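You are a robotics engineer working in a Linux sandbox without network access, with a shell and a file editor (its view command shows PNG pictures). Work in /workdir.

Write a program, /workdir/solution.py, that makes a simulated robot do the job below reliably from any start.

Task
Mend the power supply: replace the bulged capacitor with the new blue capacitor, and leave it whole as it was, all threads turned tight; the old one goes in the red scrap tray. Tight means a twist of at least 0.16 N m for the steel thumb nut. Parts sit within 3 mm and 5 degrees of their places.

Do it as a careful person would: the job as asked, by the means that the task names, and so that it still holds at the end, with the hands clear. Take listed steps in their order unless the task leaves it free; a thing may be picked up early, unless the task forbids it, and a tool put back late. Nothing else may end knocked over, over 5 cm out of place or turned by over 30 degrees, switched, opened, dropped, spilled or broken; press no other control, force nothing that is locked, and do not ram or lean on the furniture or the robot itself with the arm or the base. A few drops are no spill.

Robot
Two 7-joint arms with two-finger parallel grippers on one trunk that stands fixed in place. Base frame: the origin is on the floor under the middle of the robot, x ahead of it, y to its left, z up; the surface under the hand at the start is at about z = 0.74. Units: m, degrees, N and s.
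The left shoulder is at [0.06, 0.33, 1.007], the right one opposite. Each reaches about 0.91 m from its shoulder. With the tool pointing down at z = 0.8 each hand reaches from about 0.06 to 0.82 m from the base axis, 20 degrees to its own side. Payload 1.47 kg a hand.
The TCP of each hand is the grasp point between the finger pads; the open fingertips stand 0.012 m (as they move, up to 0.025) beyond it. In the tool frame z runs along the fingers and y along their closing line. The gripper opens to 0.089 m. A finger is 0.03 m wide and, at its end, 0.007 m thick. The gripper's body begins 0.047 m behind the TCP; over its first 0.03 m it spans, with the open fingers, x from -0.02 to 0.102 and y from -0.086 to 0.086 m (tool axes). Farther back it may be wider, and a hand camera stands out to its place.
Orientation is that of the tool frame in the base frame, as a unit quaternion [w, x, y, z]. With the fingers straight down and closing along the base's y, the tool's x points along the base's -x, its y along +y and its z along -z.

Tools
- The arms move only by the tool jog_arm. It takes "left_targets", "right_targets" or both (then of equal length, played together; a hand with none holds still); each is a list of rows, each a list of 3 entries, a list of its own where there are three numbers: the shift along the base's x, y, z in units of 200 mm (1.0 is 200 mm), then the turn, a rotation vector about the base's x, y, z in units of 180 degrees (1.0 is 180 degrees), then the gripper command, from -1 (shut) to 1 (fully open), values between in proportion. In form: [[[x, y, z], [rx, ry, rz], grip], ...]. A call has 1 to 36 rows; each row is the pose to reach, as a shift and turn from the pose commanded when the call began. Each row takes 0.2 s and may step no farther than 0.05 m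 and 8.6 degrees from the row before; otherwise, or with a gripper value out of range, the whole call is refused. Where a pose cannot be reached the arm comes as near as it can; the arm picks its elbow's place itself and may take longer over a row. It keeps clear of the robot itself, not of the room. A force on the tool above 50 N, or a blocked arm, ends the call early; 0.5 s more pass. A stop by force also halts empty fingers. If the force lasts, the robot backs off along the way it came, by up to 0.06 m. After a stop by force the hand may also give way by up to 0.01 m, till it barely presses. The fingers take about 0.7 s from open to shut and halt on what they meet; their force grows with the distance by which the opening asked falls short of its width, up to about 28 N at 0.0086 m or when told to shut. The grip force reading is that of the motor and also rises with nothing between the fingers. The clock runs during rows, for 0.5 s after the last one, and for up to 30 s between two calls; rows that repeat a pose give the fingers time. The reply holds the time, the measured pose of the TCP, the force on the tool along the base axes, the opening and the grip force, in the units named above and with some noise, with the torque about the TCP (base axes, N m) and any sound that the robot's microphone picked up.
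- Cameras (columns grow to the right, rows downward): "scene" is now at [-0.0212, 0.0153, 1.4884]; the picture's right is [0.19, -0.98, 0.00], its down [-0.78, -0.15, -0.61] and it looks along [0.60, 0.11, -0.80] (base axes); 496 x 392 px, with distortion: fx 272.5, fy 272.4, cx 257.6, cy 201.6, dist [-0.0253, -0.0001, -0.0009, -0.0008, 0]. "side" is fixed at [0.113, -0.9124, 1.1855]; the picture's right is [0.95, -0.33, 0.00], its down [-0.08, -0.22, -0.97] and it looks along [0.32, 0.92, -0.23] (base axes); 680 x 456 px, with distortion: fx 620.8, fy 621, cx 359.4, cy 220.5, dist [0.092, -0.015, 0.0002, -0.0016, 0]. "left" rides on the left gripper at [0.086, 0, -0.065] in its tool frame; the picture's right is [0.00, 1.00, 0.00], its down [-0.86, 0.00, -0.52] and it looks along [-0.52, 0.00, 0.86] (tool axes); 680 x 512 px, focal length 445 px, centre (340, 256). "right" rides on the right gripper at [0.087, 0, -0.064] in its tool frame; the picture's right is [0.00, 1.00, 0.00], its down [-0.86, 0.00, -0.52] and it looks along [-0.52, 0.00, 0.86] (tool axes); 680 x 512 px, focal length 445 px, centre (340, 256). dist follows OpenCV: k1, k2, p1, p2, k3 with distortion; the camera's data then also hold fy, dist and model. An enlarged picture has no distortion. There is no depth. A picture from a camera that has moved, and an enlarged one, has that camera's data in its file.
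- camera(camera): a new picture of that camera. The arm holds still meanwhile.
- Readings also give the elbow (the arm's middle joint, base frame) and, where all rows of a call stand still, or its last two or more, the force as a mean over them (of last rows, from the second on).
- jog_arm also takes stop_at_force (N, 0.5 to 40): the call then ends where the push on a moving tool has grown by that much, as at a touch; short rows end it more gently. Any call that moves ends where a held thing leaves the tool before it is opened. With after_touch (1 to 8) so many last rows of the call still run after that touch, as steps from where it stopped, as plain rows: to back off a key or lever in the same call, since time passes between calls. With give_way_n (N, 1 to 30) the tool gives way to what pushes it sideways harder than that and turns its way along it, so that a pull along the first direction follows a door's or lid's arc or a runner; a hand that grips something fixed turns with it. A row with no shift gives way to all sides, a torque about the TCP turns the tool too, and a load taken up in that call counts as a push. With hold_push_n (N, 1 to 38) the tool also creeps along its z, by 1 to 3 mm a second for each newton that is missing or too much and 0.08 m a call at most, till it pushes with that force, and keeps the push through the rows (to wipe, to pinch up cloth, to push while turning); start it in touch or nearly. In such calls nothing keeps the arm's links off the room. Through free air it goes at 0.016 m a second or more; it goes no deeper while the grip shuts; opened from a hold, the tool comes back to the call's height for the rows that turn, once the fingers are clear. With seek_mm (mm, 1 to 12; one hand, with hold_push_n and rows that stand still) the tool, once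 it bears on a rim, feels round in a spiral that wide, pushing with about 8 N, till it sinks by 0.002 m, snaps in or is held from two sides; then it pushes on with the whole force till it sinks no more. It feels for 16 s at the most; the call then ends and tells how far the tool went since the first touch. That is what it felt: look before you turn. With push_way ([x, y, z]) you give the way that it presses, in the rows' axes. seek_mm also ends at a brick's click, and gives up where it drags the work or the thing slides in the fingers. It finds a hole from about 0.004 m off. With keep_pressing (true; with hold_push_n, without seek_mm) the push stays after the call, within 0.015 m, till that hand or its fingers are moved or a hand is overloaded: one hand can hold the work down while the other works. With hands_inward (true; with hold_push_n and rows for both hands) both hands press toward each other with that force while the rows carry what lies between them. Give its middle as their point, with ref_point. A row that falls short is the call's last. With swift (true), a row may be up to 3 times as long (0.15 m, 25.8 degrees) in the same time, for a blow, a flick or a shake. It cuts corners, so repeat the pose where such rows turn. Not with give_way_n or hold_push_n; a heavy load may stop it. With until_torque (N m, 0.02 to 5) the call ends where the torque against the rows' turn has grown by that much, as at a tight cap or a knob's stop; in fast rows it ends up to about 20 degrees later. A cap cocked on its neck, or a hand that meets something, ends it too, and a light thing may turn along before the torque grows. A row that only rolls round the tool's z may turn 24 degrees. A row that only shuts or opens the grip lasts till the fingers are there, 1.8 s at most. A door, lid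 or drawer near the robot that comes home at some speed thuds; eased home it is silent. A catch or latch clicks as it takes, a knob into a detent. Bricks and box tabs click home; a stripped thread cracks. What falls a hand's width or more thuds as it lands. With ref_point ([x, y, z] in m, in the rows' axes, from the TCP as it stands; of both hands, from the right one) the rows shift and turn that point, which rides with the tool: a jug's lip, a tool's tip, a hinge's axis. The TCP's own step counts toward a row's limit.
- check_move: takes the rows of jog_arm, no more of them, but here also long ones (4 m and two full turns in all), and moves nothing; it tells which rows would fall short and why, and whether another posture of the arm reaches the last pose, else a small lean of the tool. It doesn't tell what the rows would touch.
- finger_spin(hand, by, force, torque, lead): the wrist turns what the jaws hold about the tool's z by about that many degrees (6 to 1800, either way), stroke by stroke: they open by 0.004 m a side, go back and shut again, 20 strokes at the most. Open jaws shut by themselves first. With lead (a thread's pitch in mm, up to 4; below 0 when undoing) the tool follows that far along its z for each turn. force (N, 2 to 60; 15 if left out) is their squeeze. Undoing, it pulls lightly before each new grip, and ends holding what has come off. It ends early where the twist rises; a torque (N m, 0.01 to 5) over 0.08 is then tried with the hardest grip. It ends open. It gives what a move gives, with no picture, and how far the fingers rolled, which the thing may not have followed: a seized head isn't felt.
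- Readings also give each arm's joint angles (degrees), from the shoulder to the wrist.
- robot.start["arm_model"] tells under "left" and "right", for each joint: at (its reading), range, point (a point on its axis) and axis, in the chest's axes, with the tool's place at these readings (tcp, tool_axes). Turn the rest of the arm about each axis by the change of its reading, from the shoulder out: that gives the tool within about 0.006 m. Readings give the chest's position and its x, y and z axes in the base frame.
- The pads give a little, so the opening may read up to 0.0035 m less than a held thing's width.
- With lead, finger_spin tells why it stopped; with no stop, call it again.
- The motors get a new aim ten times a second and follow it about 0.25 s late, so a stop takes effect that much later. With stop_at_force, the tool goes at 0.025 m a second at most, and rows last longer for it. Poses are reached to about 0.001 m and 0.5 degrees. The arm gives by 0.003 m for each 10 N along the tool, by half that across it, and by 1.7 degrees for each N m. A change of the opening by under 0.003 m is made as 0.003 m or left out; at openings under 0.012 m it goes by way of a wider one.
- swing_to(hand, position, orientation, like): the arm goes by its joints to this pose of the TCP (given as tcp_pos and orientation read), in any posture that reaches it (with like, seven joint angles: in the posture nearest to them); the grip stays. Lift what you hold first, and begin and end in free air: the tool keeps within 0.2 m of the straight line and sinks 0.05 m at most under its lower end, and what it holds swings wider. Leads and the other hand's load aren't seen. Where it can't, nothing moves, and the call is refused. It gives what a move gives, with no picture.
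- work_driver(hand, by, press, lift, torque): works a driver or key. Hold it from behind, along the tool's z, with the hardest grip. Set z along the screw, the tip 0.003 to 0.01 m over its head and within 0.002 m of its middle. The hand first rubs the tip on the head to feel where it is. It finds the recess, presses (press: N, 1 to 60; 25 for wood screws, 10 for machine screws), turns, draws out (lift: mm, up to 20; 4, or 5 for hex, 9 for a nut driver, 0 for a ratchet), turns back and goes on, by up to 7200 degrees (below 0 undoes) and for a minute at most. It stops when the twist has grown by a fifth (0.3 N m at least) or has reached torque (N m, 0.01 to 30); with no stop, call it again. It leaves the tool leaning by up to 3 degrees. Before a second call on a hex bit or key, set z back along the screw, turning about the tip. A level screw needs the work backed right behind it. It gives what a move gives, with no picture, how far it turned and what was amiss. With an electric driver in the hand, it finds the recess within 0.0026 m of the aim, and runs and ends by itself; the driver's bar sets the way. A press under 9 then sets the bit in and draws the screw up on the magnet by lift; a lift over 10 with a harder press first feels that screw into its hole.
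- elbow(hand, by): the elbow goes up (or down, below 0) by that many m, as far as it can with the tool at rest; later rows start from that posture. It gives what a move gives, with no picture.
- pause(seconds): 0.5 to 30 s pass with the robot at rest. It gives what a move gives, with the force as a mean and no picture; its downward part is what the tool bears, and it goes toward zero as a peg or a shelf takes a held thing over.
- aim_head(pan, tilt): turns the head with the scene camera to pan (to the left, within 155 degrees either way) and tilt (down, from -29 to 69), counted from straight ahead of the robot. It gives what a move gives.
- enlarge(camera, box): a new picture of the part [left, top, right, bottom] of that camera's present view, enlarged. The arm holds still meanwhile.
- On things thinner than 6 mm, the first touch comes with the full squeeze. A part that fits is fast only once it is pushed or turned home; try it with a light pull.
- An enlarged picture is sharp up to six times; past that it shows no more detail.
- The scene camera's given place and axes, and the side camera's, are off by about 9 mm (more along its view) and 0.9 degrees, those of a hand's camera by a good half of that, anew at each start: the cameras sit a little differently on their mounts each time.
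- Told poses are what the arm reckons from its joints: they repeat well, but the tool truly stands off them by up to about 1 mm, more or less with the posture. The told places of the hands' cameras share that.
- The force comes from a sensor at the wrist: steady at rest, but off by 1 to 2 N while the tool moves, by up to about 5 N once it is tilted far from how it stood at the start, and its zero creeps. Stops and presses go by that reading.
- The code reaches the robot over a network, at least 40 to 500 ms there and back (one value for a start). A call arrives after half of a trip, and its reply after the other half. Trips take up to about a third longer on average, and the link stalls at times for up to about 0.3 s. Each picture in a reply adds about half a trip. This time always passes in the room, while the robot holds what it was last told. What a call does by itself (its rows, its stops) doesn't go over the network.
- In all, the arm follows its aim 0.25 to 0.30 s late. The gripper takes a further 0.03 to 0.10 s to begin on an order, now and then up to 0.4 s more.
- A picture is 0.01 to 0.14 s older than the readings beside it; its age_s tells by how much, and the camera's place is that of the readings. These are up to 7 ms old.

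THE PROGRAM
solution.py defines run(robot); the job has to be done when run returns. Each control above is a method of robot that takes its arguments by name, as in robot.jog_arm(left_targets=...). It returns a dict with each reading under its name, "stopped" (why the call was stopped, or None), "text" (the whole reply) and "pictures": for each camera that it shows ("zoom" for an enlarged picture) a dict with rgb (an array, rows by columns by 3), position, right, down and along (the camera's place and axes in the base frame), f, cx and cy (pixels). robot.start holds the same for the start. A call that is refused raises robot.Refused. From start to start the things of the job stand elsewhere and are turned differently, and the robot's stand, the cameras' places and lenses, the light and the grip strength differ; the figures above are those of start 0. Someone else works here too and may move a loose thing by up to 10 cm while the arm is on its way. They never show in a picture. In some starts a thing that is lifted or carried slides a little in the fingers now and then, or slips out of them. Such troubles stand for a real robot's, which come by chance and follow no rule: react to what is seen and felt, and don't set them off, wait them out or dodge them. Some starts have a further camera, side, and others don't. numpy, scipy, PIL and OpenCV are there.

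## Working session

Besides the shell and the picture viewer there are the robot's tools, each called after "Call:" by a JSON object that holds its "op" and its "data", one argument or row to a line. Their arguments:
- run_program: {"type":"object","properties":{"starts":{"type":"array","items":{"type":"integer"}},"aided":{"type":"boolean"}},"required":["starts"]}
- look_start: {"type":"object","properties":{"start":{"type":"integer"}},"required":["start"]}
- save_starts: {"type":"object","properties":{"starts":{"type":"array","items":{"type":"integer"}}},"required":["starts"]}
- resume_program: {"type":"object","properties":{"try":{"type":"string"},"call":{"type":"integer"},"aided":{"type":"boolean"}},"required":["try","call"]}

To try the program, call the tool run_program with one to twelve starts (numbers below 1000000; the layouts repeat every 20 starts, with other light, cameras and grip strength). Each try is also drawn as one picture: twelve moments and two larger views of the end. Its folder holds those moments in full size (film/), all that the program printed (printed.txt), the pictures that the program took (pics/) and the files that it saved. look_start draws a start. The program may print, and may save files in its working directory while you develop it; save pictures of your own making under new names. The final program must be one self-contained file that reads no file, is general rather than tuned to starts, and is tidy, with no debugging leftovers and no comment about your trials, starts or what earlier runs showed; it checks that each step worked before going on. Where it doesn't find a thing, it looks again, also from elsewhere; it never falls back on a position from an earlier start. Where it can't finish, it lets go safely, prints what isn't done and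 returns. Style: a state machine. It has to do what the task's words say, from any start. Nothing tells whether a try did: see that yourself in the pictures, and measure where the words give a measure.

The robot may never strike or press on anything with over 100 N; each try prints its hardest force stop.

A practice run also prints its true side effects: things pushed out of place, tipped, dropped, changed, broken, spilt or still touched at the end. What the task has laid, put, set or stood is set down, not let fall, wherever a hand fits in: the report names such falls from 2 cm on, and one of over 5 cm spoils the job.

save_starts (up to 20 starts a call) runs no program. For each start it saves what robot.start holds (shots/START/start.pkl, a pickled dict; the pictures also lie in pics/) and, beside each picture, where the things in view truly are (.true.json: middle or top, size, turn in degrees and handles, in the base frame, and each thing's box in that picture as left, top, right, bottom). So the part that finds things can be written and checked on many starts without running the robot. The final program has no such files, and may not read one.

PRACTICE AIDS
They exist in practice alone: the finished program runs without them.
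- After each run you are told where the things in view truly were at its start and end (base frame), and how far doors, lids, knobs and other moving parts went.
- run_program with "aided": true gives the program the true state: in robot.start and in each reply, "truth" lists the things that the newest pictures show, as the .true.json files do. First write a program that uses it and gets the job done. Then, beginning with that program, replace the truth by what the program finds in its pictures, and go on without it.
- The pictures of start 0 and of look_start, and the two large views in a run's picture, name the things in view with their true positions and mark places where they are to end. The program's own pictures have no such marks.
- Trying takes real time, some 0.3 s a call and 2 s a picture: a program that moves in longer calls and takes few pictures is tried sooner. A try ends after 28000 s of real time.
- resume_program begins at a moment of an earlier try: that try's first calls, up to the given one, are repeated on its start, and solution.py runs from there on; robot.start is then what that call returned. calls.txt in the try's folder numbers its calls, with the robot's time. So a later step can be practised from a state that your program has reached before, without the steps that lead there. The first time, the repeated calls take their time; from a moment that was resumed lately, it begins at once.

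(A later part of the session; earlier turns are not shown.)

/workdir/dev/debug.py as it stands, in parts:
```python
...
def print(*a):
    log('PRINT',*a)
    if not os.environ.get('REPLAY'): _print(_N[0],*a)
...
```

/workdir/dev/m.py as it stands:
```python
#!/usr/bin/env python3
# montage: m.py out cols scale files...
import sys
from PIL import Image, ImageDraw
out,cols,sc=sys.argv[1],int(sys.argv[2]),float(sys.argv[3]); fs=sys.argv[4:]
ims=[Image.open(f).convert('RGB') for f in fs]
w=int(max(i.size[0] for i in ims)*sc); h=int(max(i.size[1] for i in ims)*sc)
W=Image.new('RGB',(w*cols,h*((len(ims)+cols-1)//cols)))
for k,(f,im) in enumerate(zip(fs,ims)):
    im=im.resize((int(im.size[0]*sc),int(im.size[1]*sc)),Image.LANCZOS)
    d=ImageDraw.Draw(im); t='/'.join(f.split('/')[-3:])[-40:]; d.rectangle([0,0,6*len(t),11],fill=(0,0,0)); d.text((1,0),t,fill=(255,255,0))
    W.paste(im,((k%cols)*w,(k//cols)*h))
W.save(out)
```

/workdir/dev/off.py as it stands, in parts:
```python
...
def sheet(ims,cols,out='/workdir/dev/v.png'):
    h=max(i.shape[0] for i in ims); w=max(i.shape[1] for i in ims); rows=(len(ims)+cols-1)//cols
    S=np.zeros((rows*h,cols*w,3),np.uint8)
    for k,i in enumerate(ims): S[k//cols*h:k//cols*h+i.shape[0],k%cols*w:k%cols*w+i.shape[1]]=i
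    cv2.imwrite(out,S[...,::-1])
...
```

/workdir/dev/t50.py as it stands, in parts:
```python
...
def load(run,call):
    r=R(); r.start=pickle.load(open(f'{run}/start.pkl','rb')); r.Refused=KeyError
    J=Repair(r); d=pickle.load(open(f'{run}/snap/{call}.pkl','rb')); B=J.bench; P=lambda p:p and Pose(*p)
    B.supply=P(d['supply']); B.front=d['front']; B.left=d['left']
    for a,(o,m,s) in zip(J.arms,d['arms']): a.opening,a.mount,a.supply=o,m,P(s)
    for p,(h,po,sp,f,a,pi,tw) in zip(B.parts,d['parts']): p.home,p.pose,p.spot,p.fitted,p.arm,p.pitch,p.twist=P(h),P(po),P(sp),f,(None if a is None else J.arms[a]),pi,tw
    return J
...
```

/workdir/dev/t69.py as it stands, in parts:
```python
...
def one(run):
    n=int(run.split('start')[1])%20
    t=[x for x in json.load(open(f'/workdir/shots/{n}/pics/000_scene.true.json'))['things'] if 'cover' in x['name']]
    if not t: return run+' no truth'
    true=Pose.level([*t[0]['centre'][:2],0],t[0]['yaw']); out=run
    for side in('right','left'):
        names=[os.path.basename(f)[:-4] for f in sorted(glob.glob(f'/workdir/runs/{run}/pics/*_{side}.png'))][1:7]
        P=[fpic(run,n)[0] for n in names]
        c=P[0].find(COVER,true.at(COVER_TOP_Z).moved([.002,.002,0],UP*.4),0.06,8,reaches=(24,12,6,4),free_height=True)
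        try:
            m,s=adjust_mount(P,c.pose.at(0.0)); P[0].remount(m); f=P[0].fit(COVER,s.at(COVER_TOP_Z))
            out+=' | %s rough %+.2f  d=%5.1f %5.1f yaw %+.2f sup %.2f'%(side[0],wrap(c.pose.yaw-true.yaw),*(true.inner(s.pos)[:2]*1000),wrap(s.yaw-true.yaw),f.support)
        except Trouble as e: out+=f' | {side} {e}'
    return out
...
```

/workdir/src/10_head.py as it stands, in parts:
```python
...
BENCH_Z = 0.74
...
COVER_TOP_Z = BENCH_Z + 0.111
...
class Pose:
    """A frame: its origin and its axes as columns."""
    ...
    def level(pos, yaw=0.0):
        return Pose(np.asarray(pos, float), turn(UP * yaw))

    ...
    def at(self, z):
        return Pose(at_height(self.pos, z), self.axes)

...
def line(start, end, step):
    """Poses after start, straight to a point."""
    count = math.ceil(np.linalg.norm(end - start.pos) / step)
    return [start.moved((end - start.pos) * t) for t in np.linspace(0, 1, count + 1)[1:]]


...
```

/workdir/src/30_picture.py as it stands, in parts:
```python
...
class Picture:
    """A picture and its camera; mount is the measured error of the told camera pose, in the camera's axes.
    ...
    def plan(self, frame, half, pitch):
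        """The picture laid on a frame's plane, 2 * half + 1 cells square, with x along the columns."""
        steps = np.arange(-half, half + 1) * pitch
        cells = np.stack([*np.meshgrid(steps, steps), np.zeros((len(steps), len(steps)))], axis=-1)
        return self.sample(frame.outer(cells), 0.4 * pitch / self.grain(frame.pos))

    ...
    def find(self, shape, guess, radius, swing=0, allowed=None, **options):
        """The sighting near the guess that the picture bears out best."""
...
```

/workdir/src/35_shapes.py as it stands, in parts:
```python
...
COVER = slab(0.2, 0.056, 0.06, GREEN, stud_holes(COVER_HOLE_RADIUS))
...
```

View /workdir/dev/v.png

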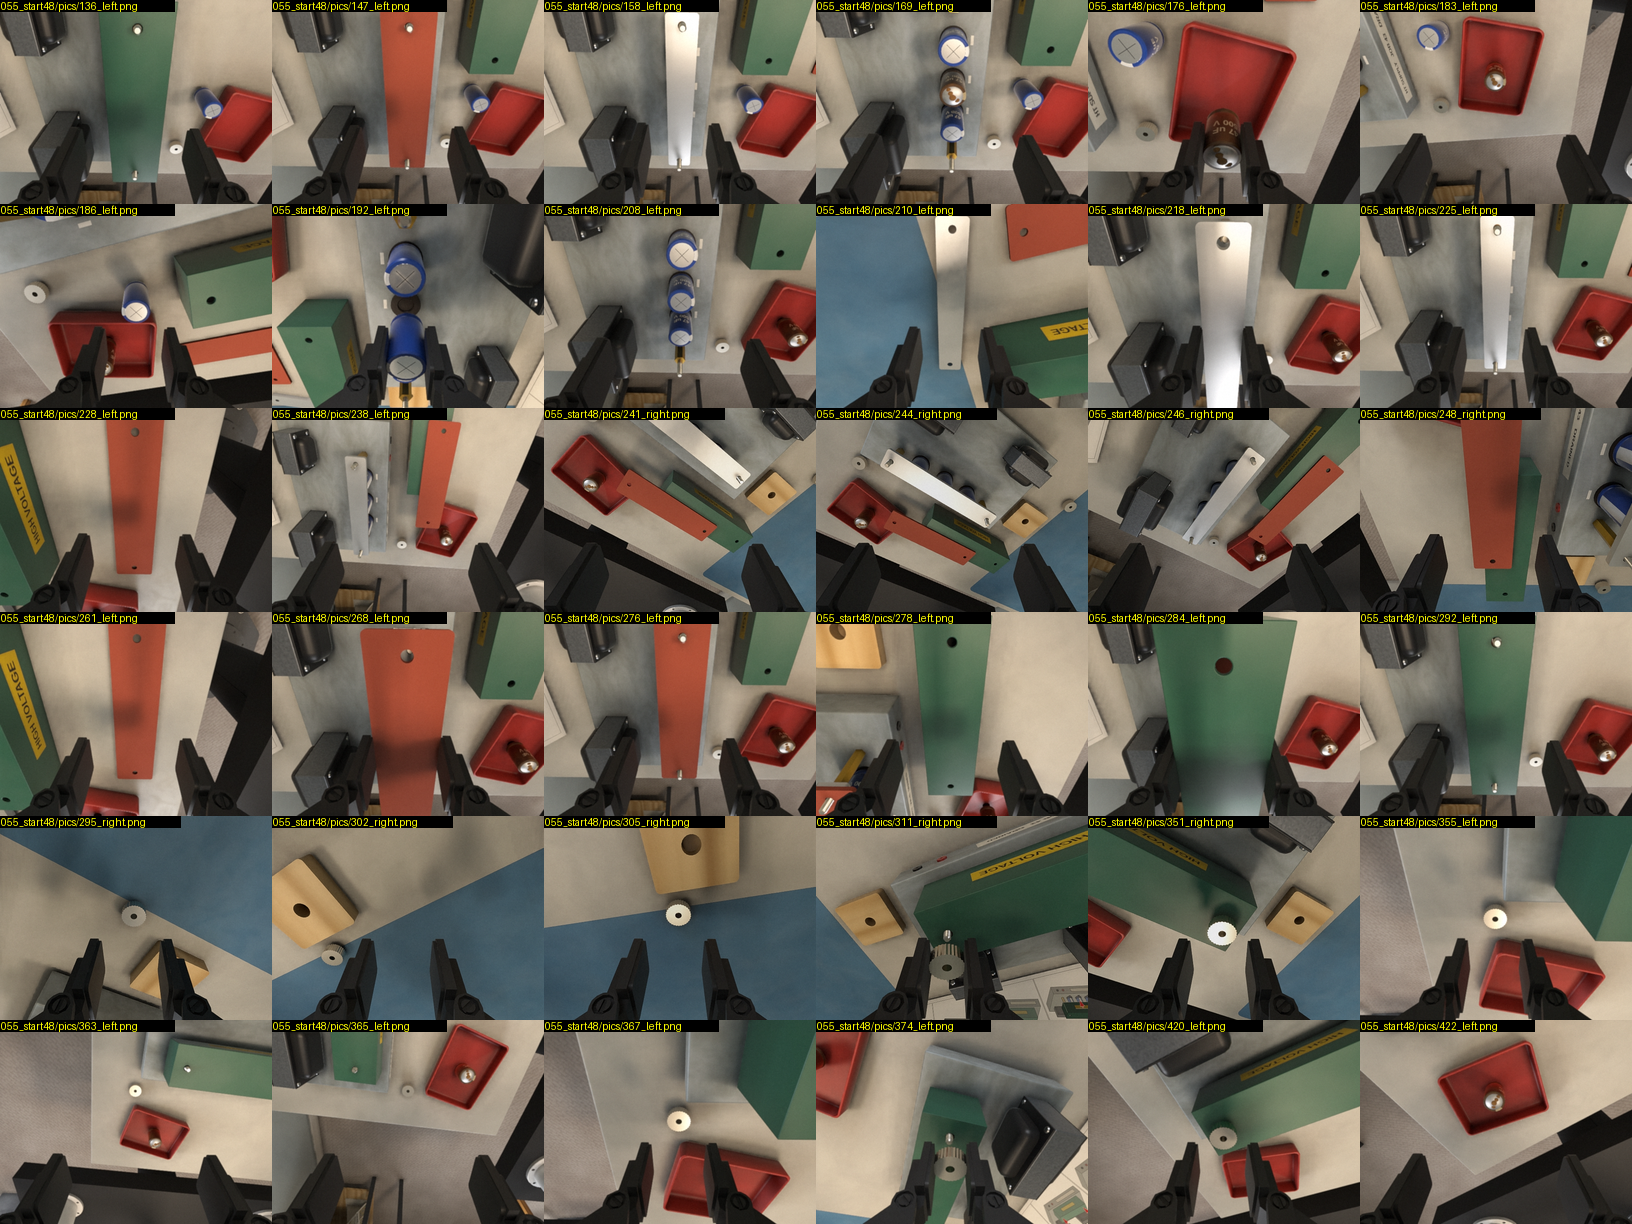

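Call:
{"op": "run_program", "data": {
  "starts": [50,51,52,53,54]
}}

```text
start 50: the program ran to its end; ended at 832 s after 332 calls; force stops 0; side effects: none; picture: runs/056_start50/film.png
truly, at the start (base frame, m): green capacitor cover middle [0.495, 0.065, 0.821], turned -90.0 degrees; blue capacitor middle [0.401, -0.119, 0.753], turned -117.0 degrees; steel thumb nut middle [0.495, 0.147, 0.858], turned -90.0 degrees; steel thumb nut middle [0.495, -0.017, 0.858], turned -90.0 degrees; red scrap tray top [0.345, 0.077, 0.744], turned -93.0 degrees; red scrap tray middle [0.345, 0.077, 0.754], turned -93.0 degrees; small plywood block middle [0.5, -0.14, 0.749], turned -90.0 degrees; power supply chassis middle [0.54, 0.065, 0.8], turned -90.0 degrees
truly, at the end (base frame, m): green capacitor cover middle [0.495, 0.066, 0.821], turned -90.0 degrees; blue capacitor middle [0.495, 0.065, 0.81], turned -90.0 degrees; steel thumb nut middle [0.495, 0.147, 0.858], turned 149.0 degrees; steel thumb nut middle [0.494, -0.017, 0.858], turned 76.0 degrees; bulged capacitor middle [0.344, 0.077, 0.771], turned -100.0 degrees; red scrap tray top [0.345, 0.077, 0.744], turned -93.0 degrees
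The supply is mended: left thumb nut 0.22 N m, right thumb nut 0.22 N m

start 51: the program ran to its end; ended at 976 s after 397 calls; force stops 0; side effects: none; picture: runs/056_start51/film.png
truly, at the start (base frame, m): green capacitor cover middle [0.495, 0.065, 0.821], turned -90.0 degrees; blue capacitor middle [0.609, -0.132, 0.753], turned -141.0 degrees; steel thumb nut middle [0.495, 0.147, 0.858], turned -90.0 degrees; steel thumb nut middle [0.495, -0.017, 0.858], turned -90.0 degrees; red scrap tray top [0.368, 0.179, 0.744], turned -112.0 degrees; red scrap tray middle [0.368, 0.179, 0.754], turned -112.0 degrees; small plywood block middle [0.5, -0.14, 0.749], turned -90.0 degrees; power supply chassis middle [0.54, 0.065, 0.8], turned -90.0 degrees
truly, at the end (base frame, m): green capacitor cover middle [0.495, 0.064, 0.821], turned -90.0 degrees; blue capacitor middle [0.495, 0.065, 0.81], turned -90.0 degrees; steel thumb nut middle [0.494, 0.147, 0.858], turned 95.0 degrees; steel thumb nut middle [0.495, -0.017, 0.858], turned -129.0 degrees; bulged capacitor middle [0.368, 0.177, 0.771], turned -80.0 degrees; red scrap tray top [0.368, 0.179, 0.744], turned -112.0 degrees; red scrap tray middle [0.368, 0.179, 0.754], turned -112.0 degrees
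lift_off: the load left the left hand
plug_in: the load left the left hand
The supply is mended: left thumb nut 0.23 N m, right thumb nut 0.23 N m

start 52: the program ran to its end; ended at 1413 s after 461 calls; force stops 0; side effects: none; picture: runs/056_start52/film.png
truly, at the start (base frame, m): green capacitor cover middle [0.658, 0.042, 0.821], turned -45.0 degrees; blue capacitor middle [0.636, -0.101, 0.753], turned 106.0 degrees; steel thumb nut middle [0.6, 0.1, 0.858], turned -45.0 degrees; steel thumb nut middle [0.716, -0.016, 0.858], turned -45.0 degrees; red scrap tray top [0.475, -0.015, 0.744], turned -75.0 degrees; red scrap tray middle [0.475, -0.015, 0.754], turned -75.0 degrees; power supply chassis middle [0.689, 0.074, 0.8], turned -45.0 degrees
truly, at the end (base frame, m): green capacitor cover middle [0.658, 0.042, 0.821], turned -45.0 degrees; blue capacitor middle [0.658, 0.042, 0.81], turned -45.0 degrees; steel thumb nut middle [0.663, 0.291, 0.747], turned 135.0 degrees; steel thumb nut middle [0.716, -0.016, 0.858], turned 11.0 degrees; bulged capacitor middle [0.471, -0.016, 0.771], turned -60.0 degrees; red scrap tray top [0.473, -0.017, 0.744], turned -77.0 degrees
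calibrate: the cover and the nuts do not agree
fetch: the left jaws stand at 0 mm, not at 24
search: the left thumb nut is nowhere to be seen
search: the left thumb nut is nowhere to be seen
search: the left thumb nut is nowhere to be seen
Not done: the left thumb nut is not in its place; the left thumb nut is not known to be tight

start 53: the program ran to its end; ended at 872 s after 322 calls; force stops 0; side effects: none; picture: runs/056_start53/film.png
truly, at the start (base frame, m): green capacitor cover middle [0.495, 0.065, 0.821], turned -90.0 degrees; blue capacitor middle [0.39, 0.005, 0.753], turned -131.0 degrees; steel thumb nut middle [0.495, 0.147, 0.858], turned -90.0 degrees; steel thumb nut middle [0.495, -0.017, 0.858], turned -90.0 degrees; red scrap tray top [0.342, 0.189, 0.744], turned -100.0 degrees; small plywood block middle [0.5, -0.14, 0.749], turned -90.0 degrees; red scrap tray middle [0.342, 0.189, 0.754], turned -100.0 degrees; power supply chassis middle [0.54, 0.065, 0.8], turned -90.0 degrees
truly, at the end (base frame, m): green capacitor cover middle [0.495, 0.065, 0.821], turned -90.0 degrees; blue capacitor middle [0.495, 0.065, 0.81], turned -89.0 degrees; steel thumb nut middle [0.495, 0.147, 0.858], turned 54.0 degrees; steel thumb nut middle [0.495, -0.017, 0.858], turned -126.0 degrees; bulged capacitor middle [0.343, 0.189, 0.771], turned -90.0 degrees; red scrap tray top [0.342, 0.189, 0.744], turned -100.0 degrees; red scrap tray middle [0.342, 0.189, 0.754], turned -100.0 degrees
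The supply is mended: left thumb nut 0.24 N m, right thumb nut 0.22 N m

start 54: the program ran to its end; ended at 875 s after 361 calls; force stops 0; side effects: none; picture: runs/056_start54/film.png
truly, at the start (base frame, m): green capacitor cover middle [0.545, 0.165, 0.821], turned -90.0 degrees; blue capacitor middle [0.446, 0.084, 0.753], turned 90.0 degrees; steel thumb nut middle [0.545, 0.247, 0.858], turned -90.0 degrees; steel thumb nut middle [0.545, 0.083, 0.858], turned -90.0 degrees; red scrap tray top [0.338, 0.256, 0.744], turned -109.0 degrees; red scrap tray middle [0.338, 0.256, 0.754], turned -109.0 degrees; small plywood block middle [0.55, -0.04, 0.749], turned -90.0 degrees; power supply chassis middle [0.59, 0.165, 0.8], turned -90.0 degrees
truly, at the end (base frame, m): green capacitor cover middle [0.545, 0.165, 0.821], turned -90.0 degrees; blue capacitor middle [0.544, 0.165, 0.81], turned -91.0 degrees; steel thumb nut middle [0.545, 0.247, 0.858], turned -24.0 degrees; steel thumb nut middle [0.544, 0.083, 0.858], turned 135.0 degrees; bulged capacitor middle [0.339, 0.257, 0.771], turned -90.0 degrees; red scrap tray top [0.338, 0.256, 0.744], turned -109.0 degrees; red scrap tray middle [0.338, 0.256, 0.754], turned -109.0 degrees
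park: the load left the left hand
fetch: the load left the left hand
The supply is mended: left thumb nut 0.25 N m, right thumb nut 0.24 N m
```

View /workdir/runs/056_start52/film.png

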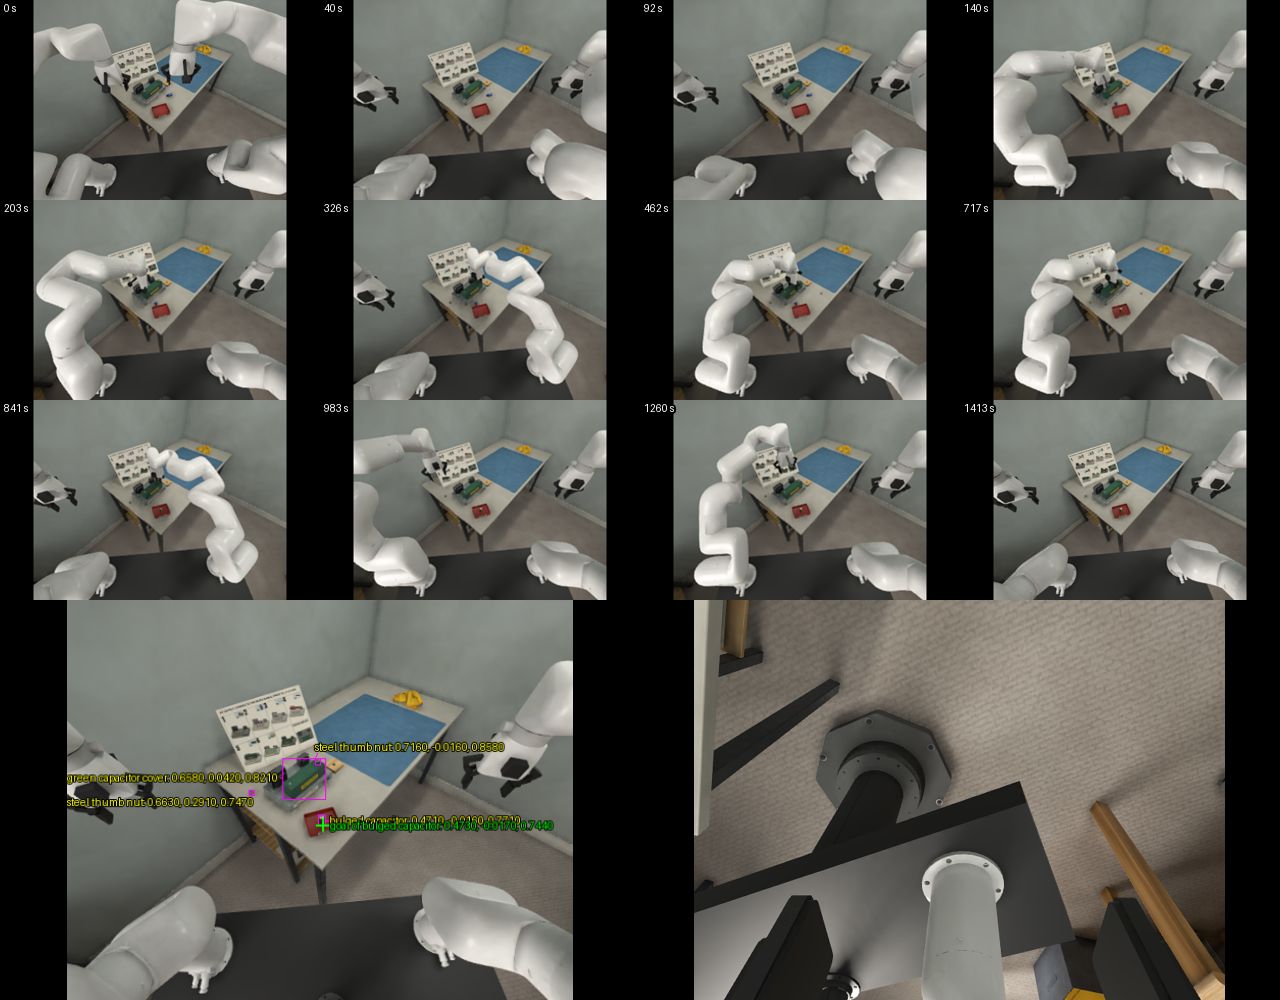

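```bash
cd /workdir; P=runs/056_start52/pics; ls $P/*.png | wc -l; ls $P/*.png | xargs -n1 basename | tr '\n' ' '
```

```text
92
000_left.png 000_right.png 000_scene.png 000_side.png 005_scene.png 006_zoom.png 009_right.png 011_right.png 014_right.png 016_right.png 019_right.png 021_right.png 027_left.png 029_left.png 032_left.png 034_left.png 037_left.png 039_left.png 044_left.png 047_left.png 049_left.png 051_left.png 054_left.png 056_left.png 063_right.png 081_left.png 125_right.png 186_left.png 197_left.png 208_left.png 219_left.png 226_left.png 233_left.png 235_left.png 242_left.png 260_left.png 262_left.png 269_left.png 277_left.png 279_left.png 287_left.png 294_left.png 296_left.png 302_left.png 310_left.png 313_right.png 319_right.png 405_right.png 408_left.png 414_left.png 416_left.png 418_left.png 421_left.png 423_left.png 425_left.png 427_left.png 429_left.png 431_left.png 434_left.png 436_left.png 439_right.png 441_right.png 445_left.png 447_left.png 452_left.png 454_left.png 456_left.png 458_left.png 460_left.png 462_left.png 464_left.png 466_left.png 469_left.png 471_left.png 474_right.png 476_right.png 480_left.png 482_left.png 487_left.png 489_left.png 491_left.png 493_left.png 495_left.png 497_left.png 499_left.png 501_left.png 504_left.png 506_left.png 509_right.png 511_right.png 513_right.png 517_left.png 
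```

```bash
cd /workdir && P=runs/056_start52/pics; python3 dev/m.py dev/v.png 4 0.62 $P/408_left.png $P/414_left.png $P/416_left.png $P/418_left.png $P/421_left.png $P/423_left.png $P/425_left.png $P/427_left.png $P/429_left.png $P/431_left.png $P/434_left.png $P/436_left.png
```

```text
(no output)
```

View /workdir/dev/v.png

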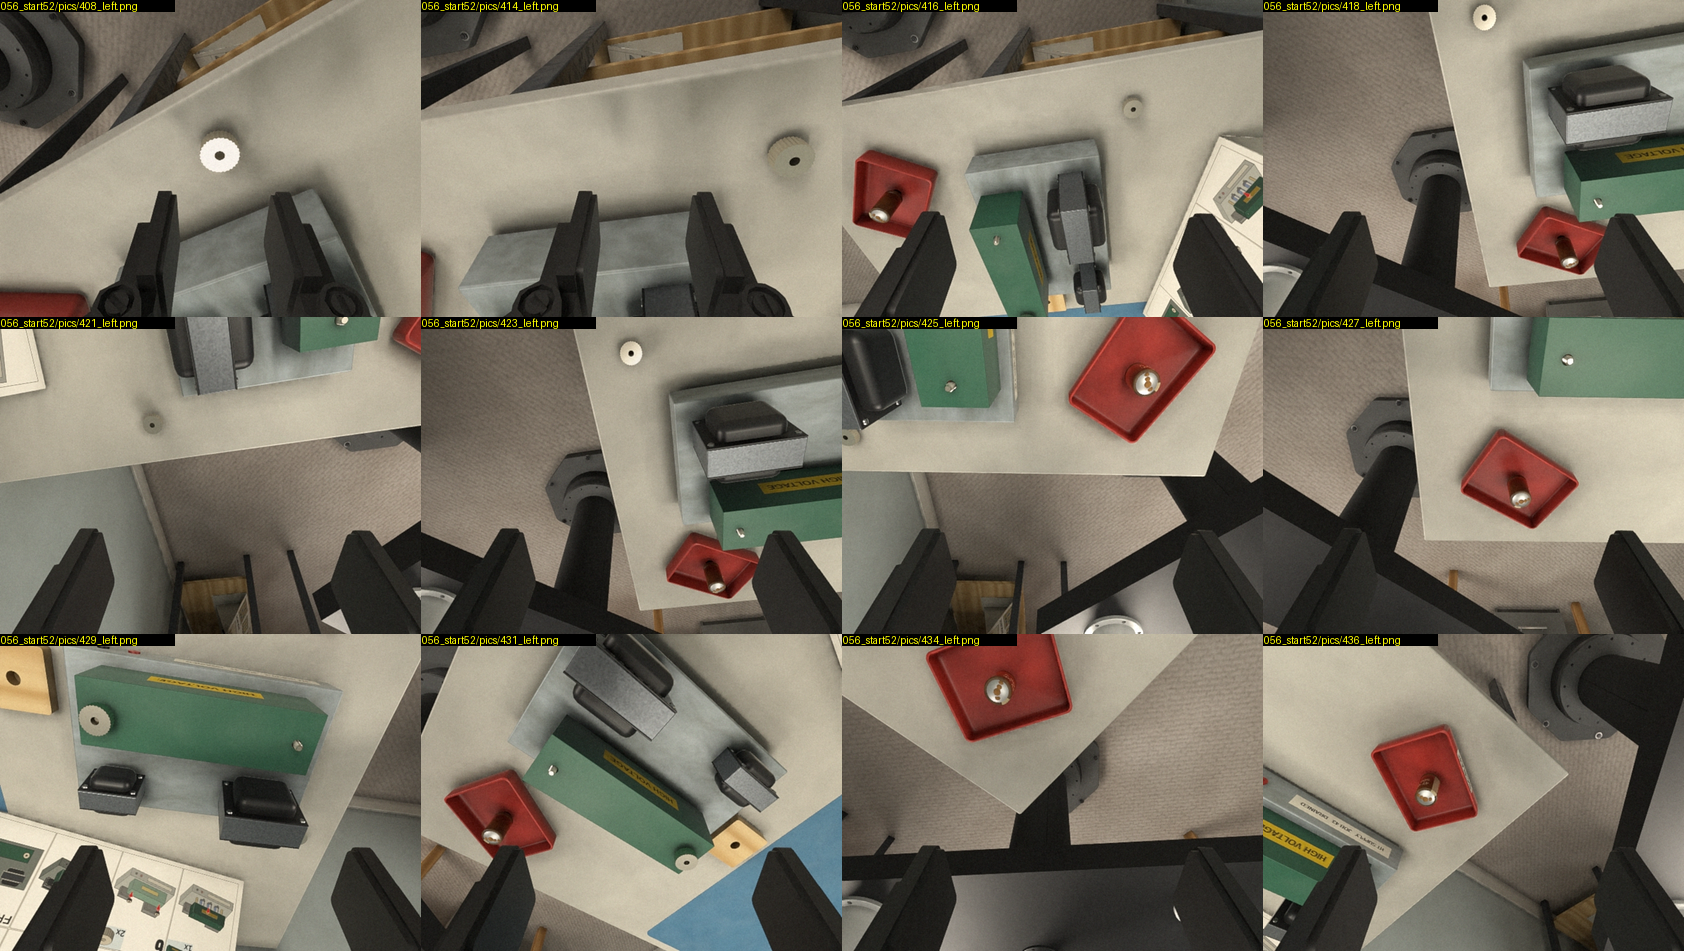

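```bash
cd /workdir && sed -n 140,356p src/50_parts.py
```

```text
            point, below = point - heading(pose.yaw + grip.yaw) * grip.slide, point[2] - self.floor(pose) - 0.0006
        else:
            point = pose.outer(-heading(grip.yaw) * grip.slide - UP * self.depth / 2)
            below = np.abs(pose.axes[2]) @ [0, self.half_width, self.depth / 2] + grip.deeper
        slant = math.radians(abs(grip.pitch))
        return Pose(point - axes[:, 2] * (tip_length(width) - (below - 0.015 * math.sin(slant)) / math.cos(slant)), axes)


def on_bench(tool):
    """The tool's pose, raised as far as it takes to keep the fingertips out of the bench."""
    return tool.moved(UP * max(0.0, BENCH_Z - 0.001 - tool.outer(hand_points(0.04))[:, 2].min()))


def box_between(frame, low, high):
    """A box as the frame in its middle and its half sizes."""
    return frame @ Pose.level(np.add(low, high) / 2), np.subtract(high, low) / 2


class Clutter:
    """Level boxes to keep clear of."""

    def __init__(self, boxes):
        self.boxes = boxes

    def gaps(self, points):
        """The distance from each point to the nearest box; below zero inside one."""
        least = np.inf
        for frame, half in self.boxes:
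            outside = np.abs(frame.inner(points)) - half
            least = np.minimum(least, np.linalg.norm(np.maximum(outside, 0), axis=-1) + np.minimum(outside.max(axis=-1), 0))
        return least

    def gap(self, points):
        return float(self.gaps(points).min())

    def floors(self, points):
        """The height of the topmost surface under each point."""
        return np.max([np.where((np.abs(frame.inner(points)) < half)[..., :2].all(axis=-1), frame.pos[2] + half[2], BENCH_Z)
                       for frame, half in self.boxes], axis=0)

    def headroom(self, points):
        """How far each set of points has to rise to pass over the bench and the boxes."""
        floors = np.max([np.where(np.linalg.norm(np.maximum(np.abs(frame.inner(points)) - half, 0)[..., :2], axis=-1) < 0.015,
                                  frame.pos[2] + half[2], BENCH_Z) for frame, half in self.boxes], axis=0)
        return (floors + 0.017 - points[..., 2]).max(axis=-1)

    def above(self, z):
        return Clutter([(frame, half) for frame, half in self.boxes if frame.pos[2] + half[2] > z])

    def shows(self, points, eye):
        """Whether no box stands between each point and the eye."""
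        rays = (eye - points) / (eye - points)[:, 2:]
        return self.gaps(points + np.arange(0, 0.1, 0.008)[:, None, None] * rays).min(axis=0) > -0.005


class Bench:
    """What is known of the bench: the supply's frame (x along its studs, y to its back), the parts, the edges."""
    CHASSIS = (((-0.135, -0.041, 0), (0.135, 0.13, DECK_Z)),
               ((-0.117, 0.06, 0), (-0.033, 0.122, BENCH_Z + 0.12)), ((0.052, 0.066, 0), (0.108, 0.12, BENCH_Z + 0.11)),
               ((-0.091, -0.009, 0), (-0.073, 0.009, STUD_TIP_Z)), ((0.073, -0.009, 0), (0.091, 0.009, STUD_TIP_Z)))
    BEHIND_SUPPLY = (((-0.25, 0.17, 0), (0.3, 0.5, BENCH_Z + 0.1)), ((-0.25, 0.21, 0), (0.3, 0.5, BENCH_Z + 0.27)))

    def __init__(self, arms):
        self.arms = arms
        self.supply = self.front = self.left = None
        self.blocked, self.misses = [], []
        self.sockets = [Pose.level([index * SOCKET_PITCH, 0, CAP_TOP_Z], -90) for index in (-1, 0, 1)]
        self.nuts = [Part(f"{side} thumb nut", NUT, 0.012, Pose.level([sign * STUD_SPAN / 2, 0, NUT_TOP_Z]), fitted=True,
                          lying_shape=LYING_NUT) for side, sign in (("left", -1), ("right", 1))]
        self.plates = [Part(name, shape, depth, Pose.level([0, 0, CAP_TOP_Z + rise]), fitted=True)
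                       for name, shape, depth, rise in (("cover", COVER, 0.022, 0.013), ("insulating strip", STRIP, 0.0036, 0.01),
                                                        ("clamp bar", BAR, 0.0055, 0.006))]
        self.old = Part("bulged capacitor", OLD_CAP, 0.025, self.sockets[1], fitted=True, lying_shape=LYING_OLD_CAP)
        self.new = Part("new capacitor", NEW_CAP, 0.025, self.sockets[1], lying_shape=LYING_NEW_CAP)
        self.tray, self.block = Part("scrap tray", TRAY), Part("block", BLOCK)
        self.parts = [*self.nuts, *self.plates, self.old, self.new, self.tray, self.block]

    def clutter(self, *ignored, booked=()):
        boxes = [box_between(self.supply, low, high) for low, high in self.CHASSIS + self.BEHIND_SUPPLY]
        boxes += [self.new.box(self.supply @ socket) for socket in self.sockets if not socket.near(self.new.home, 0.01, 180)]
        for part in self.parts:
            if part not in ignored and (part.fitted or part.pose):
                boxes += part.boxes(self.supply @ part.home if part.fitted else part.pose)
        return Clutter(boxes + list(booked))

    def home(self, part, arm=None):
        return (arm or part.arm).supply @ part.home

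    # ---- grips

    def sweep(self, nut):
        """Half of the angle through which one stroke turns the nut."""
        return 55 if nut.pitch else 130

    def home_strain(self, part, grip):
        """How awkward it is for the part's arm to work on it in the supply with this grip."""
        home = self.home(part)
        if part.shape is NUT:
            ends = [Pose.level(home.pos, part.arm.easy_yaw(home.pos) + side * self.sweep(part)) for side in (-1, 1)]
            return max(part.arm.strain(part.tool_pose(end, Grip(0, part.pitch)), 0.03) for end in ends)
        return part.arm.strain(part.tool_pose(home, grip), 0.035 + part.height)

    def home_grips(self, part):
        """The grips that suit the part's place in the supply, each with its cost."""
        if part.shape is NUT:
            strain = self.home_strain(part, None)
            return [(strain, Grip(yaw, part.pitch)) for yaw in range(0, 360, 20)]
        if part.lying_shape:
            grips = [(abs(skew) / 20, Grip(yaw + skew, part.pitch)) for yaw in (90, -90) for skew in (0, 12, -12, 24, -24)]
        else:
            grips = [(0.0, Grip(yaw, slide=0.012)) for yaw in (0, 180)]
        return [(cost + self.home_strain(part, grip), grip) for cost, grip in grips]

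    def assign(self, part):
        """Choose the arm that works on the part in the supply, and how far its hand has to lean to get there."""
        options = []
        for part.arm, part.pitch in itertools.product(self.arms, (0,) if part in self.plates else (0, 14, 20, 26)):
            cost = min(cost for cost, _ in self.home_grips(part)) + part.pitch / 12
            options.append((cost + 0.2 * flat_distance(self.home(part).pos, part.arm.shoulder), part.arm, part.pitch))
        cost, part.arm, part.pitch = min(options, key=lambda option: option[0])
        if cost == math.inf:
            raise Trouble(f"the place of the {part.name} is out of reach")

    def in_tray(self, part):
        tray = self.tray
        return bool(part.pose and tray.pose) and all(abs(tray.pose.inner(part.middle(part.pose))[:2]) < tray.corners[1][:2])

    def useful_grips(self, part, pose):
        """The arms and grips with which the part's next step can be done straight away, each with its cost."""
        if part is self.old:
            return self.any_grips(part, pose)
        if part.toppled:
            return [(abs(slide) * 20, arm, Grip(yaw, slide=slide, deeper=-0.01))
                    for arm, yaw, slide in itertools.product(self.arms, (0, 180), (0, 0.015, -0.015))]
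        tilt = part.tilt(pose)
        if tilt == UPTURNED:
            grips = [Grip(yaw, 55, 0.015, righting=90) for yaw in range(0, 360, 15)]
        elif tilt in LEANING:
            grips = [Grip(-90, pitch, righting=45) for pitch in (20, 35)]
        else:
            grips = [Grip(-90, 55, 0.006, righting=90) if part.shape is NUT else Grip(-90, 45, righting=90)]
        if tilt != UPRIGHT:
            return [(0.0, arm, grip) for arm in self.arms for grip in grips]
        return [(cost, part.arm, grip) for cost, grip in self.home_grips(part) if cost < math.inf]

    def any_grips(self, part, pose):
        """The arms and grips that will do to move the part to a better place, each with its cost."""
        if part in self.plates:
            grips = itertools.product((0, 180), (0, 20), np.linspace(-0.08, 0.08, 17))
        elif part.lies(pose):
            grips = itertools.product((0, 90, 180, -90), (0, 20, -20), (0, 0.007, -0.007))
        else:
            grips = itertools.product(range(0, 360, 20), (0, 20), (0,))
        return [(abs(pitch) / 40 + abs(slide) * 10 + (slide / 0.06) ** 4 + (play < 0.005), arm, Grip(yaw, pitch, slide, play))
                for (yaw, pitch, slide), play, arm in itertools.product(grips, (0.007, 0.0035), self.arms)]

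    def hand_gap(self, clutter, tool, opening):
        return min(clutter.gap(tool.outer(hand_points(opening))), tool.outer(HAND_BODY)[:, 2].min() - BENCH_Z)

    def best_grip(self, part, pose, options, clutter, least_gap=0.004):
        """The cheapest of the options that the arm can reach with room for the hand, as (arm, grip), or None."""
        best = math.inf, None
        for cost, arm, grip in options:
            tool = part.tool_pose(pose, grip)
            misses = sum(tool.near(miss, 0.005, 8) for miss in self.misses)
            cost += arm.strain(tool, HOVER) + 0.3 * flat_distance(tool.pos, arm.shoulder) + 2 * misses
            if cost < best[0] and misses < 2:
                cost += arm.way_to(tool)
                width = part.width(pose, grip)
                opening = width + 2 * grip.play
                around = clutter.above(tool.outer(hand_points(opening))[:, 2].min() + 0.003)
                gap = self.hand_gap(around, tool, opening)
                cost += max(0.0, 0.014 - gap) * 150 + 4 * math.exp(-max(gap, -0.01) / 0.0025)
                if gap >= least_gap and cost < best[0] and around.gap(tool.outer(pinch_points(width, opening))) > -0.0015:
                    cost += 2 * part.hidden(pose, clutter, tool.outer(HAND_CAMERA) + UP * HOVER)
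                    best = (cost, (arm, grip)) if cost < best[0] else best
        return best[1]

    def can_take(self, part, *ignored, least_gap):
        return bool(self.best_grip(part, part.pose, self.any_grips(part, part.pose), self.clutter(part, *ignored), least_gap))

    def hindrance(self, part):
        """The loose neighbour to take away so that a hand can get at the part or drag it out; None if that is no help."""
        place = Clutter([part.box(part.pose)])
        gaps = {other: place.gap(other.pose.outer(other.points)) for other in (*self.nuts, self.new, self.old, *self.plates)
                if other not in (part, *part.hemmed_in_by) and other.pose
                and not (other.fitted or other.hemmed_in_by or self.in_tray(other))}
        near = [other for other in sorted(gaps, key=gaps.get) if gaps[other] < 0.12 and self.can_take(other, least_gap=-0.003)]
        freeing = next((other for other in near if self.can_take(part, other, least_gap=0.001)), None)
        if freeing or self.best_drag(part):
            return freeing
        return next(itertools.chain((other for other in near if self.best_drag(part, other)),
                                    (other for other in near if gaps[other] < ELBOW_ROOM)), None)

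    def best_drag(self, part, *ignored):
        """How to slide a hemmed-in part to where a hand can get at it: (arm, tool pose on its top, shift), or None."""
        pose, clutter = part.pose, self.clutter(part, *ignored)
        around, middle = clutter.above(part.floor(pose) + 0.003), part.middle(pose)
        if part.shape in PLATES:
            tops = pose.outer(lattice((0, 0.03, -0.03, 0.06, -0.06), (0, 0.008, -0.008), (0,)))
        else:
            tops = [pose.pos if part.tilt(pose) == UPRIGHT else at_height(middle, 2 * middle[2] - part.floor(pose))]
        tools = [Pose(top + UP * tip_length(0.0), tool_axes(pose.yaw + yaw)) for top in tops for yaw in (0, 90, 180, 270)]
        tightest = min(self.margins(pose.outer(part.points), around), 0.002) - 0.002
        for distance, angle in itertools.product((0.02, 0.035, 0.05, 0.07, 0.1, 0.14), range(0, 360, 30)):
            way = np.outer(np.linspace(0, distance, 6), heading(pose.yaw + angle))
            if (self.margins(pose.outer(part.points) + way[:, None], around).min() < tightest
                    or clutter.floors(middle + way[-1]) < clutter.floors(middle) - 0.03
                    or not self.best_grip(part, pose.moved(way[-1]), self.any_grips(part, pose), clutter, 0.006)):
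                continue
            for tool, arm in itertools.product(tools, self.arms):
                if all(arm.strain(step, HOVER) < 2 and self.hand_gap(clutter, step, 0.0) > 0.002
                       for step in map(tool.moved, way)):
                    return arm, tool, way[-1]
        return None

    # ---- places to put things
```

```bash
cd /workdir/dev && cat > t71.py <<'E'
from off import *
ims=[]
for n in range(20):
    d=json.load(open(f'/workdir/shots/{n}/pics/000_scene.true.json'))['things']
    t=[x for x in d if 'cover' in x['name']]
    true=Pose.level([*t[0]['centre'][:2],0],t[0]['yaw'])
    runs=[r for r in sorted(glob.glob('/workdir/runs/0[345]*_start*')) if int(r.split('start')[1])%20==n and glob.glob(r+'/pics/00[1-9]_scene.png')]
    if not runs: print('no',n); continue
    f=sorted(glob.glob(runs[-1]+'/pics/00[1-9]_scene.png'))[0]; dd=json.load(open(f[:-3]+'json')); dd['rgb']=cv2.imread(f)[...,::-1]
    pic=Picture(dd); c=pic.find(COVER,true.at(COVER_TOP_Z),0.05,5,reaches=(4,2,1.5)).pose
    rgb,_=pic.plan(c.at(BENCH_Z)@Pose.level([0,.1,0]),160,0.002)
    im=np.ascontiguousarray(rgb[::-1].astype(np.uint8))
    def px(x,y): return int(160+x/.002),int(160-(y-.1)/.002)
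    cv2.rectangle(im,px(-.25,.17),px(.3,.5),(255,0,255),1); cv2.rectangle(im,px(-.135,-.041),px(.135,.13),(0,255,255),1)
    cv2.line(im,px(-.25,.21),px(.3,.21),(255,255,0),1)
    cv2.putText(im,str(n),(2,14),0,.5,(255,255,0),1); ims.append(im)
sheet(ims,5)
E
python3 t71.py
```

```text
(no output)
```

View /workdir/dev/v.png

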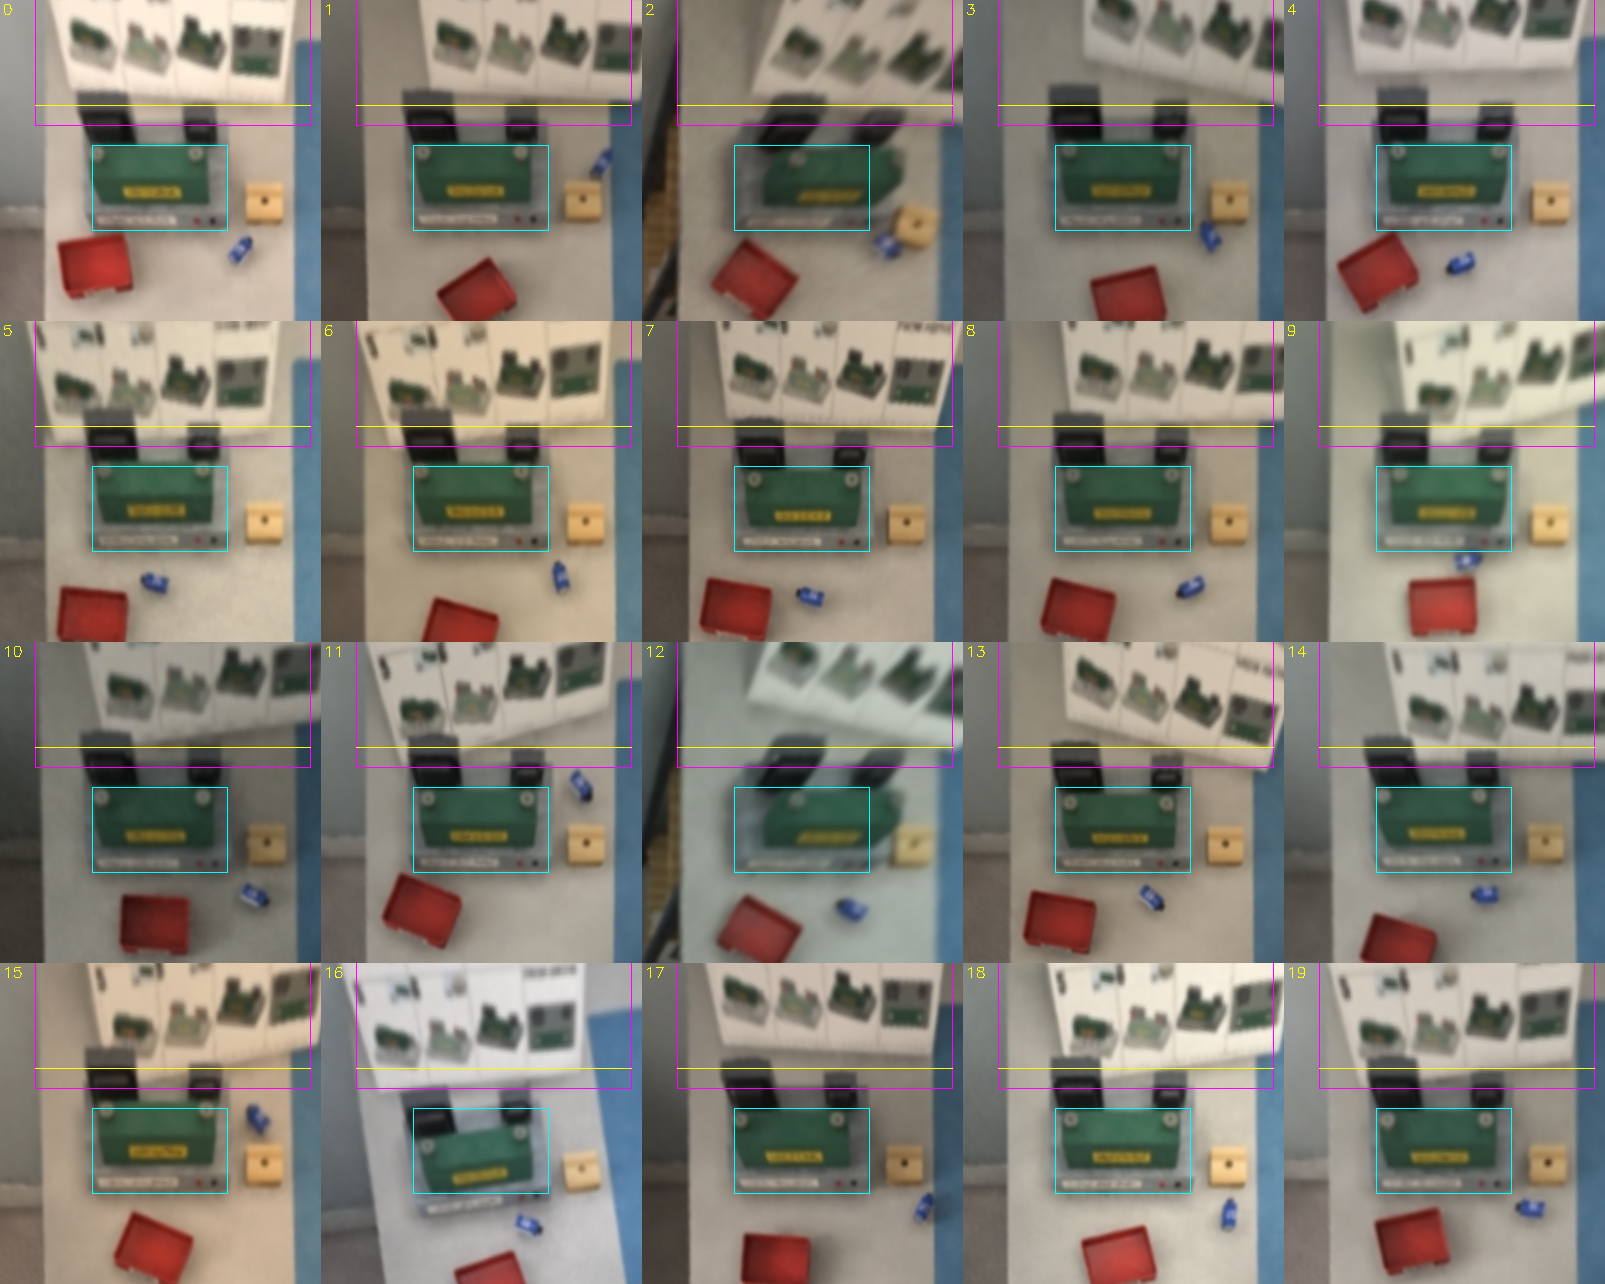

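```bash
cd /workdir/dev && cat ../src/35_shapes.py; cat > t72.py <<'E'
from off import *
ims=[]
for r in('055_start47','056_start52','056_start51','054_start43'):
    f=sorted(glob.glob(f'/workdir/runs/{r}/pics/00[1-9]_scene.png'))[0]
    im=cv2.imread(f)[...,::-1][40:200,170:370]; im=cv2.resize(im,None,fx=4,fy=4,interpolation=cv2.INTER_CUBIC); ims.append(im)
sheet(ims,2)
E
python3 t72.py
```

```text
# ---------------------------------------------------------------- how the things look, and what pictures tell of them

def slab(length, width, height, colour=None, holes=(), period=180, corner=0.0):
    top = oblong(length, width, corner=corner)
    return Shape([np.vstack([top, top - UP * height])], [top, *holes], colour, period)


def can(top, colour=None):
    """A capacitor whose sleeve ends at top: lying, it is known by its colour; standing, by its bare metal disc."""
    foot = PLUG_LENGTH - CAP_LENGTH
    body = [circle(CAP_DISC_RADIUS + 0.0015, top), circle(CAP_RADIUS, top - 0.002), circle(CAP_RADIUS, foot + 0.001)]
    solids = [np.vstack(body), np.vstack([circle(PLUG_RADIUS, foot), circle(PLUG_RADIUS, -CAP_LENGTH)])]
    return Shape(solids, [], colour, 360) if colour else Shape(solids, [circle(CAP_DISC_RADIUS, top)])


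def stud_holes(radius):
    return [circle(radius, x=side * STUD_SPAN / 2, count=24) for side in (-1, 1)]


HOLE = Shape([circle((HOLE_RADIUS + COVER_HOLE_RADIUS) / 2, count=24)], [])
COVER = slab(0.2, 0.056, 0.06, GREEN, stud_holes(COVER_HOLE_RADIUS))
STRIP = slab(0.19, 0.047, 0.004, RED, stud_holes(HOLE_RADIUS))
BAR = slab(0.184, 0.028, 0.006, None, stud_holes(HOLE_RADIUS))
LABEL = oblong(0.1, 0.02) - [0, 0.0017, 0]  # on both sides of the cover, a little toward its opening
COVER_ON_SIDE = slab(0.2, 0.06, 0.056, GREEN, [LABEL])
COVER_UPTURNED = slab(0.2, 0.056, 0.06, GREEN)
PLATES = COVER, STRIP, BAR, COVER_ON_SIDE, COVER_UPTURNED
TRAY = slab(0.1265, 0.0965, 0.028, RED, corner=0.003)
BLOCK = slab(0.07, 0.07, 0.018, WOOD, [circle(0.007)], period=90)
NUT = Shape([np.vstack([circle(NUT_RADIUS), circle(NUT_RADIUS, -NUT_HEAD_HEIGHT)]),
             np.vstack([circle(NUT_COLLAR_RADIUS, -NUT_HEAD_HEIGHT), circle(NUT_COLLAR_RADIUS, -NUT_HEIGHT)])],
            [circle(NUT_RADIUS), circle(NUT_BORE_RADIUS)], least_merit=0.62,
            marks=((circle(NUT_RADIUS, -NUT_HEAD_HEIGHT), -UP), (circle(NUT_COLLAR_RADIUS, -NUT_HEIGHT), -UP),
                   (circle(NUT_BORE_RADIUS, -NUT_HEIGHT), -UP)))
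KNURL = tuple((np.array([point - UP * 0.001, point - UP * 0.009]), point) for point in circle(NUT_RADIUS, count=12))
LYING_NUT = replace(NUT, period=360, marks=NUT.marks + KNURL)
NEW_CAP, LYING_NEW_CAP = can(0.0), can(0.0, BLUE)
OLD_CAP, LYING_OLD_CAP = can(-0.0035), can(-0.0035, BROWN)
```

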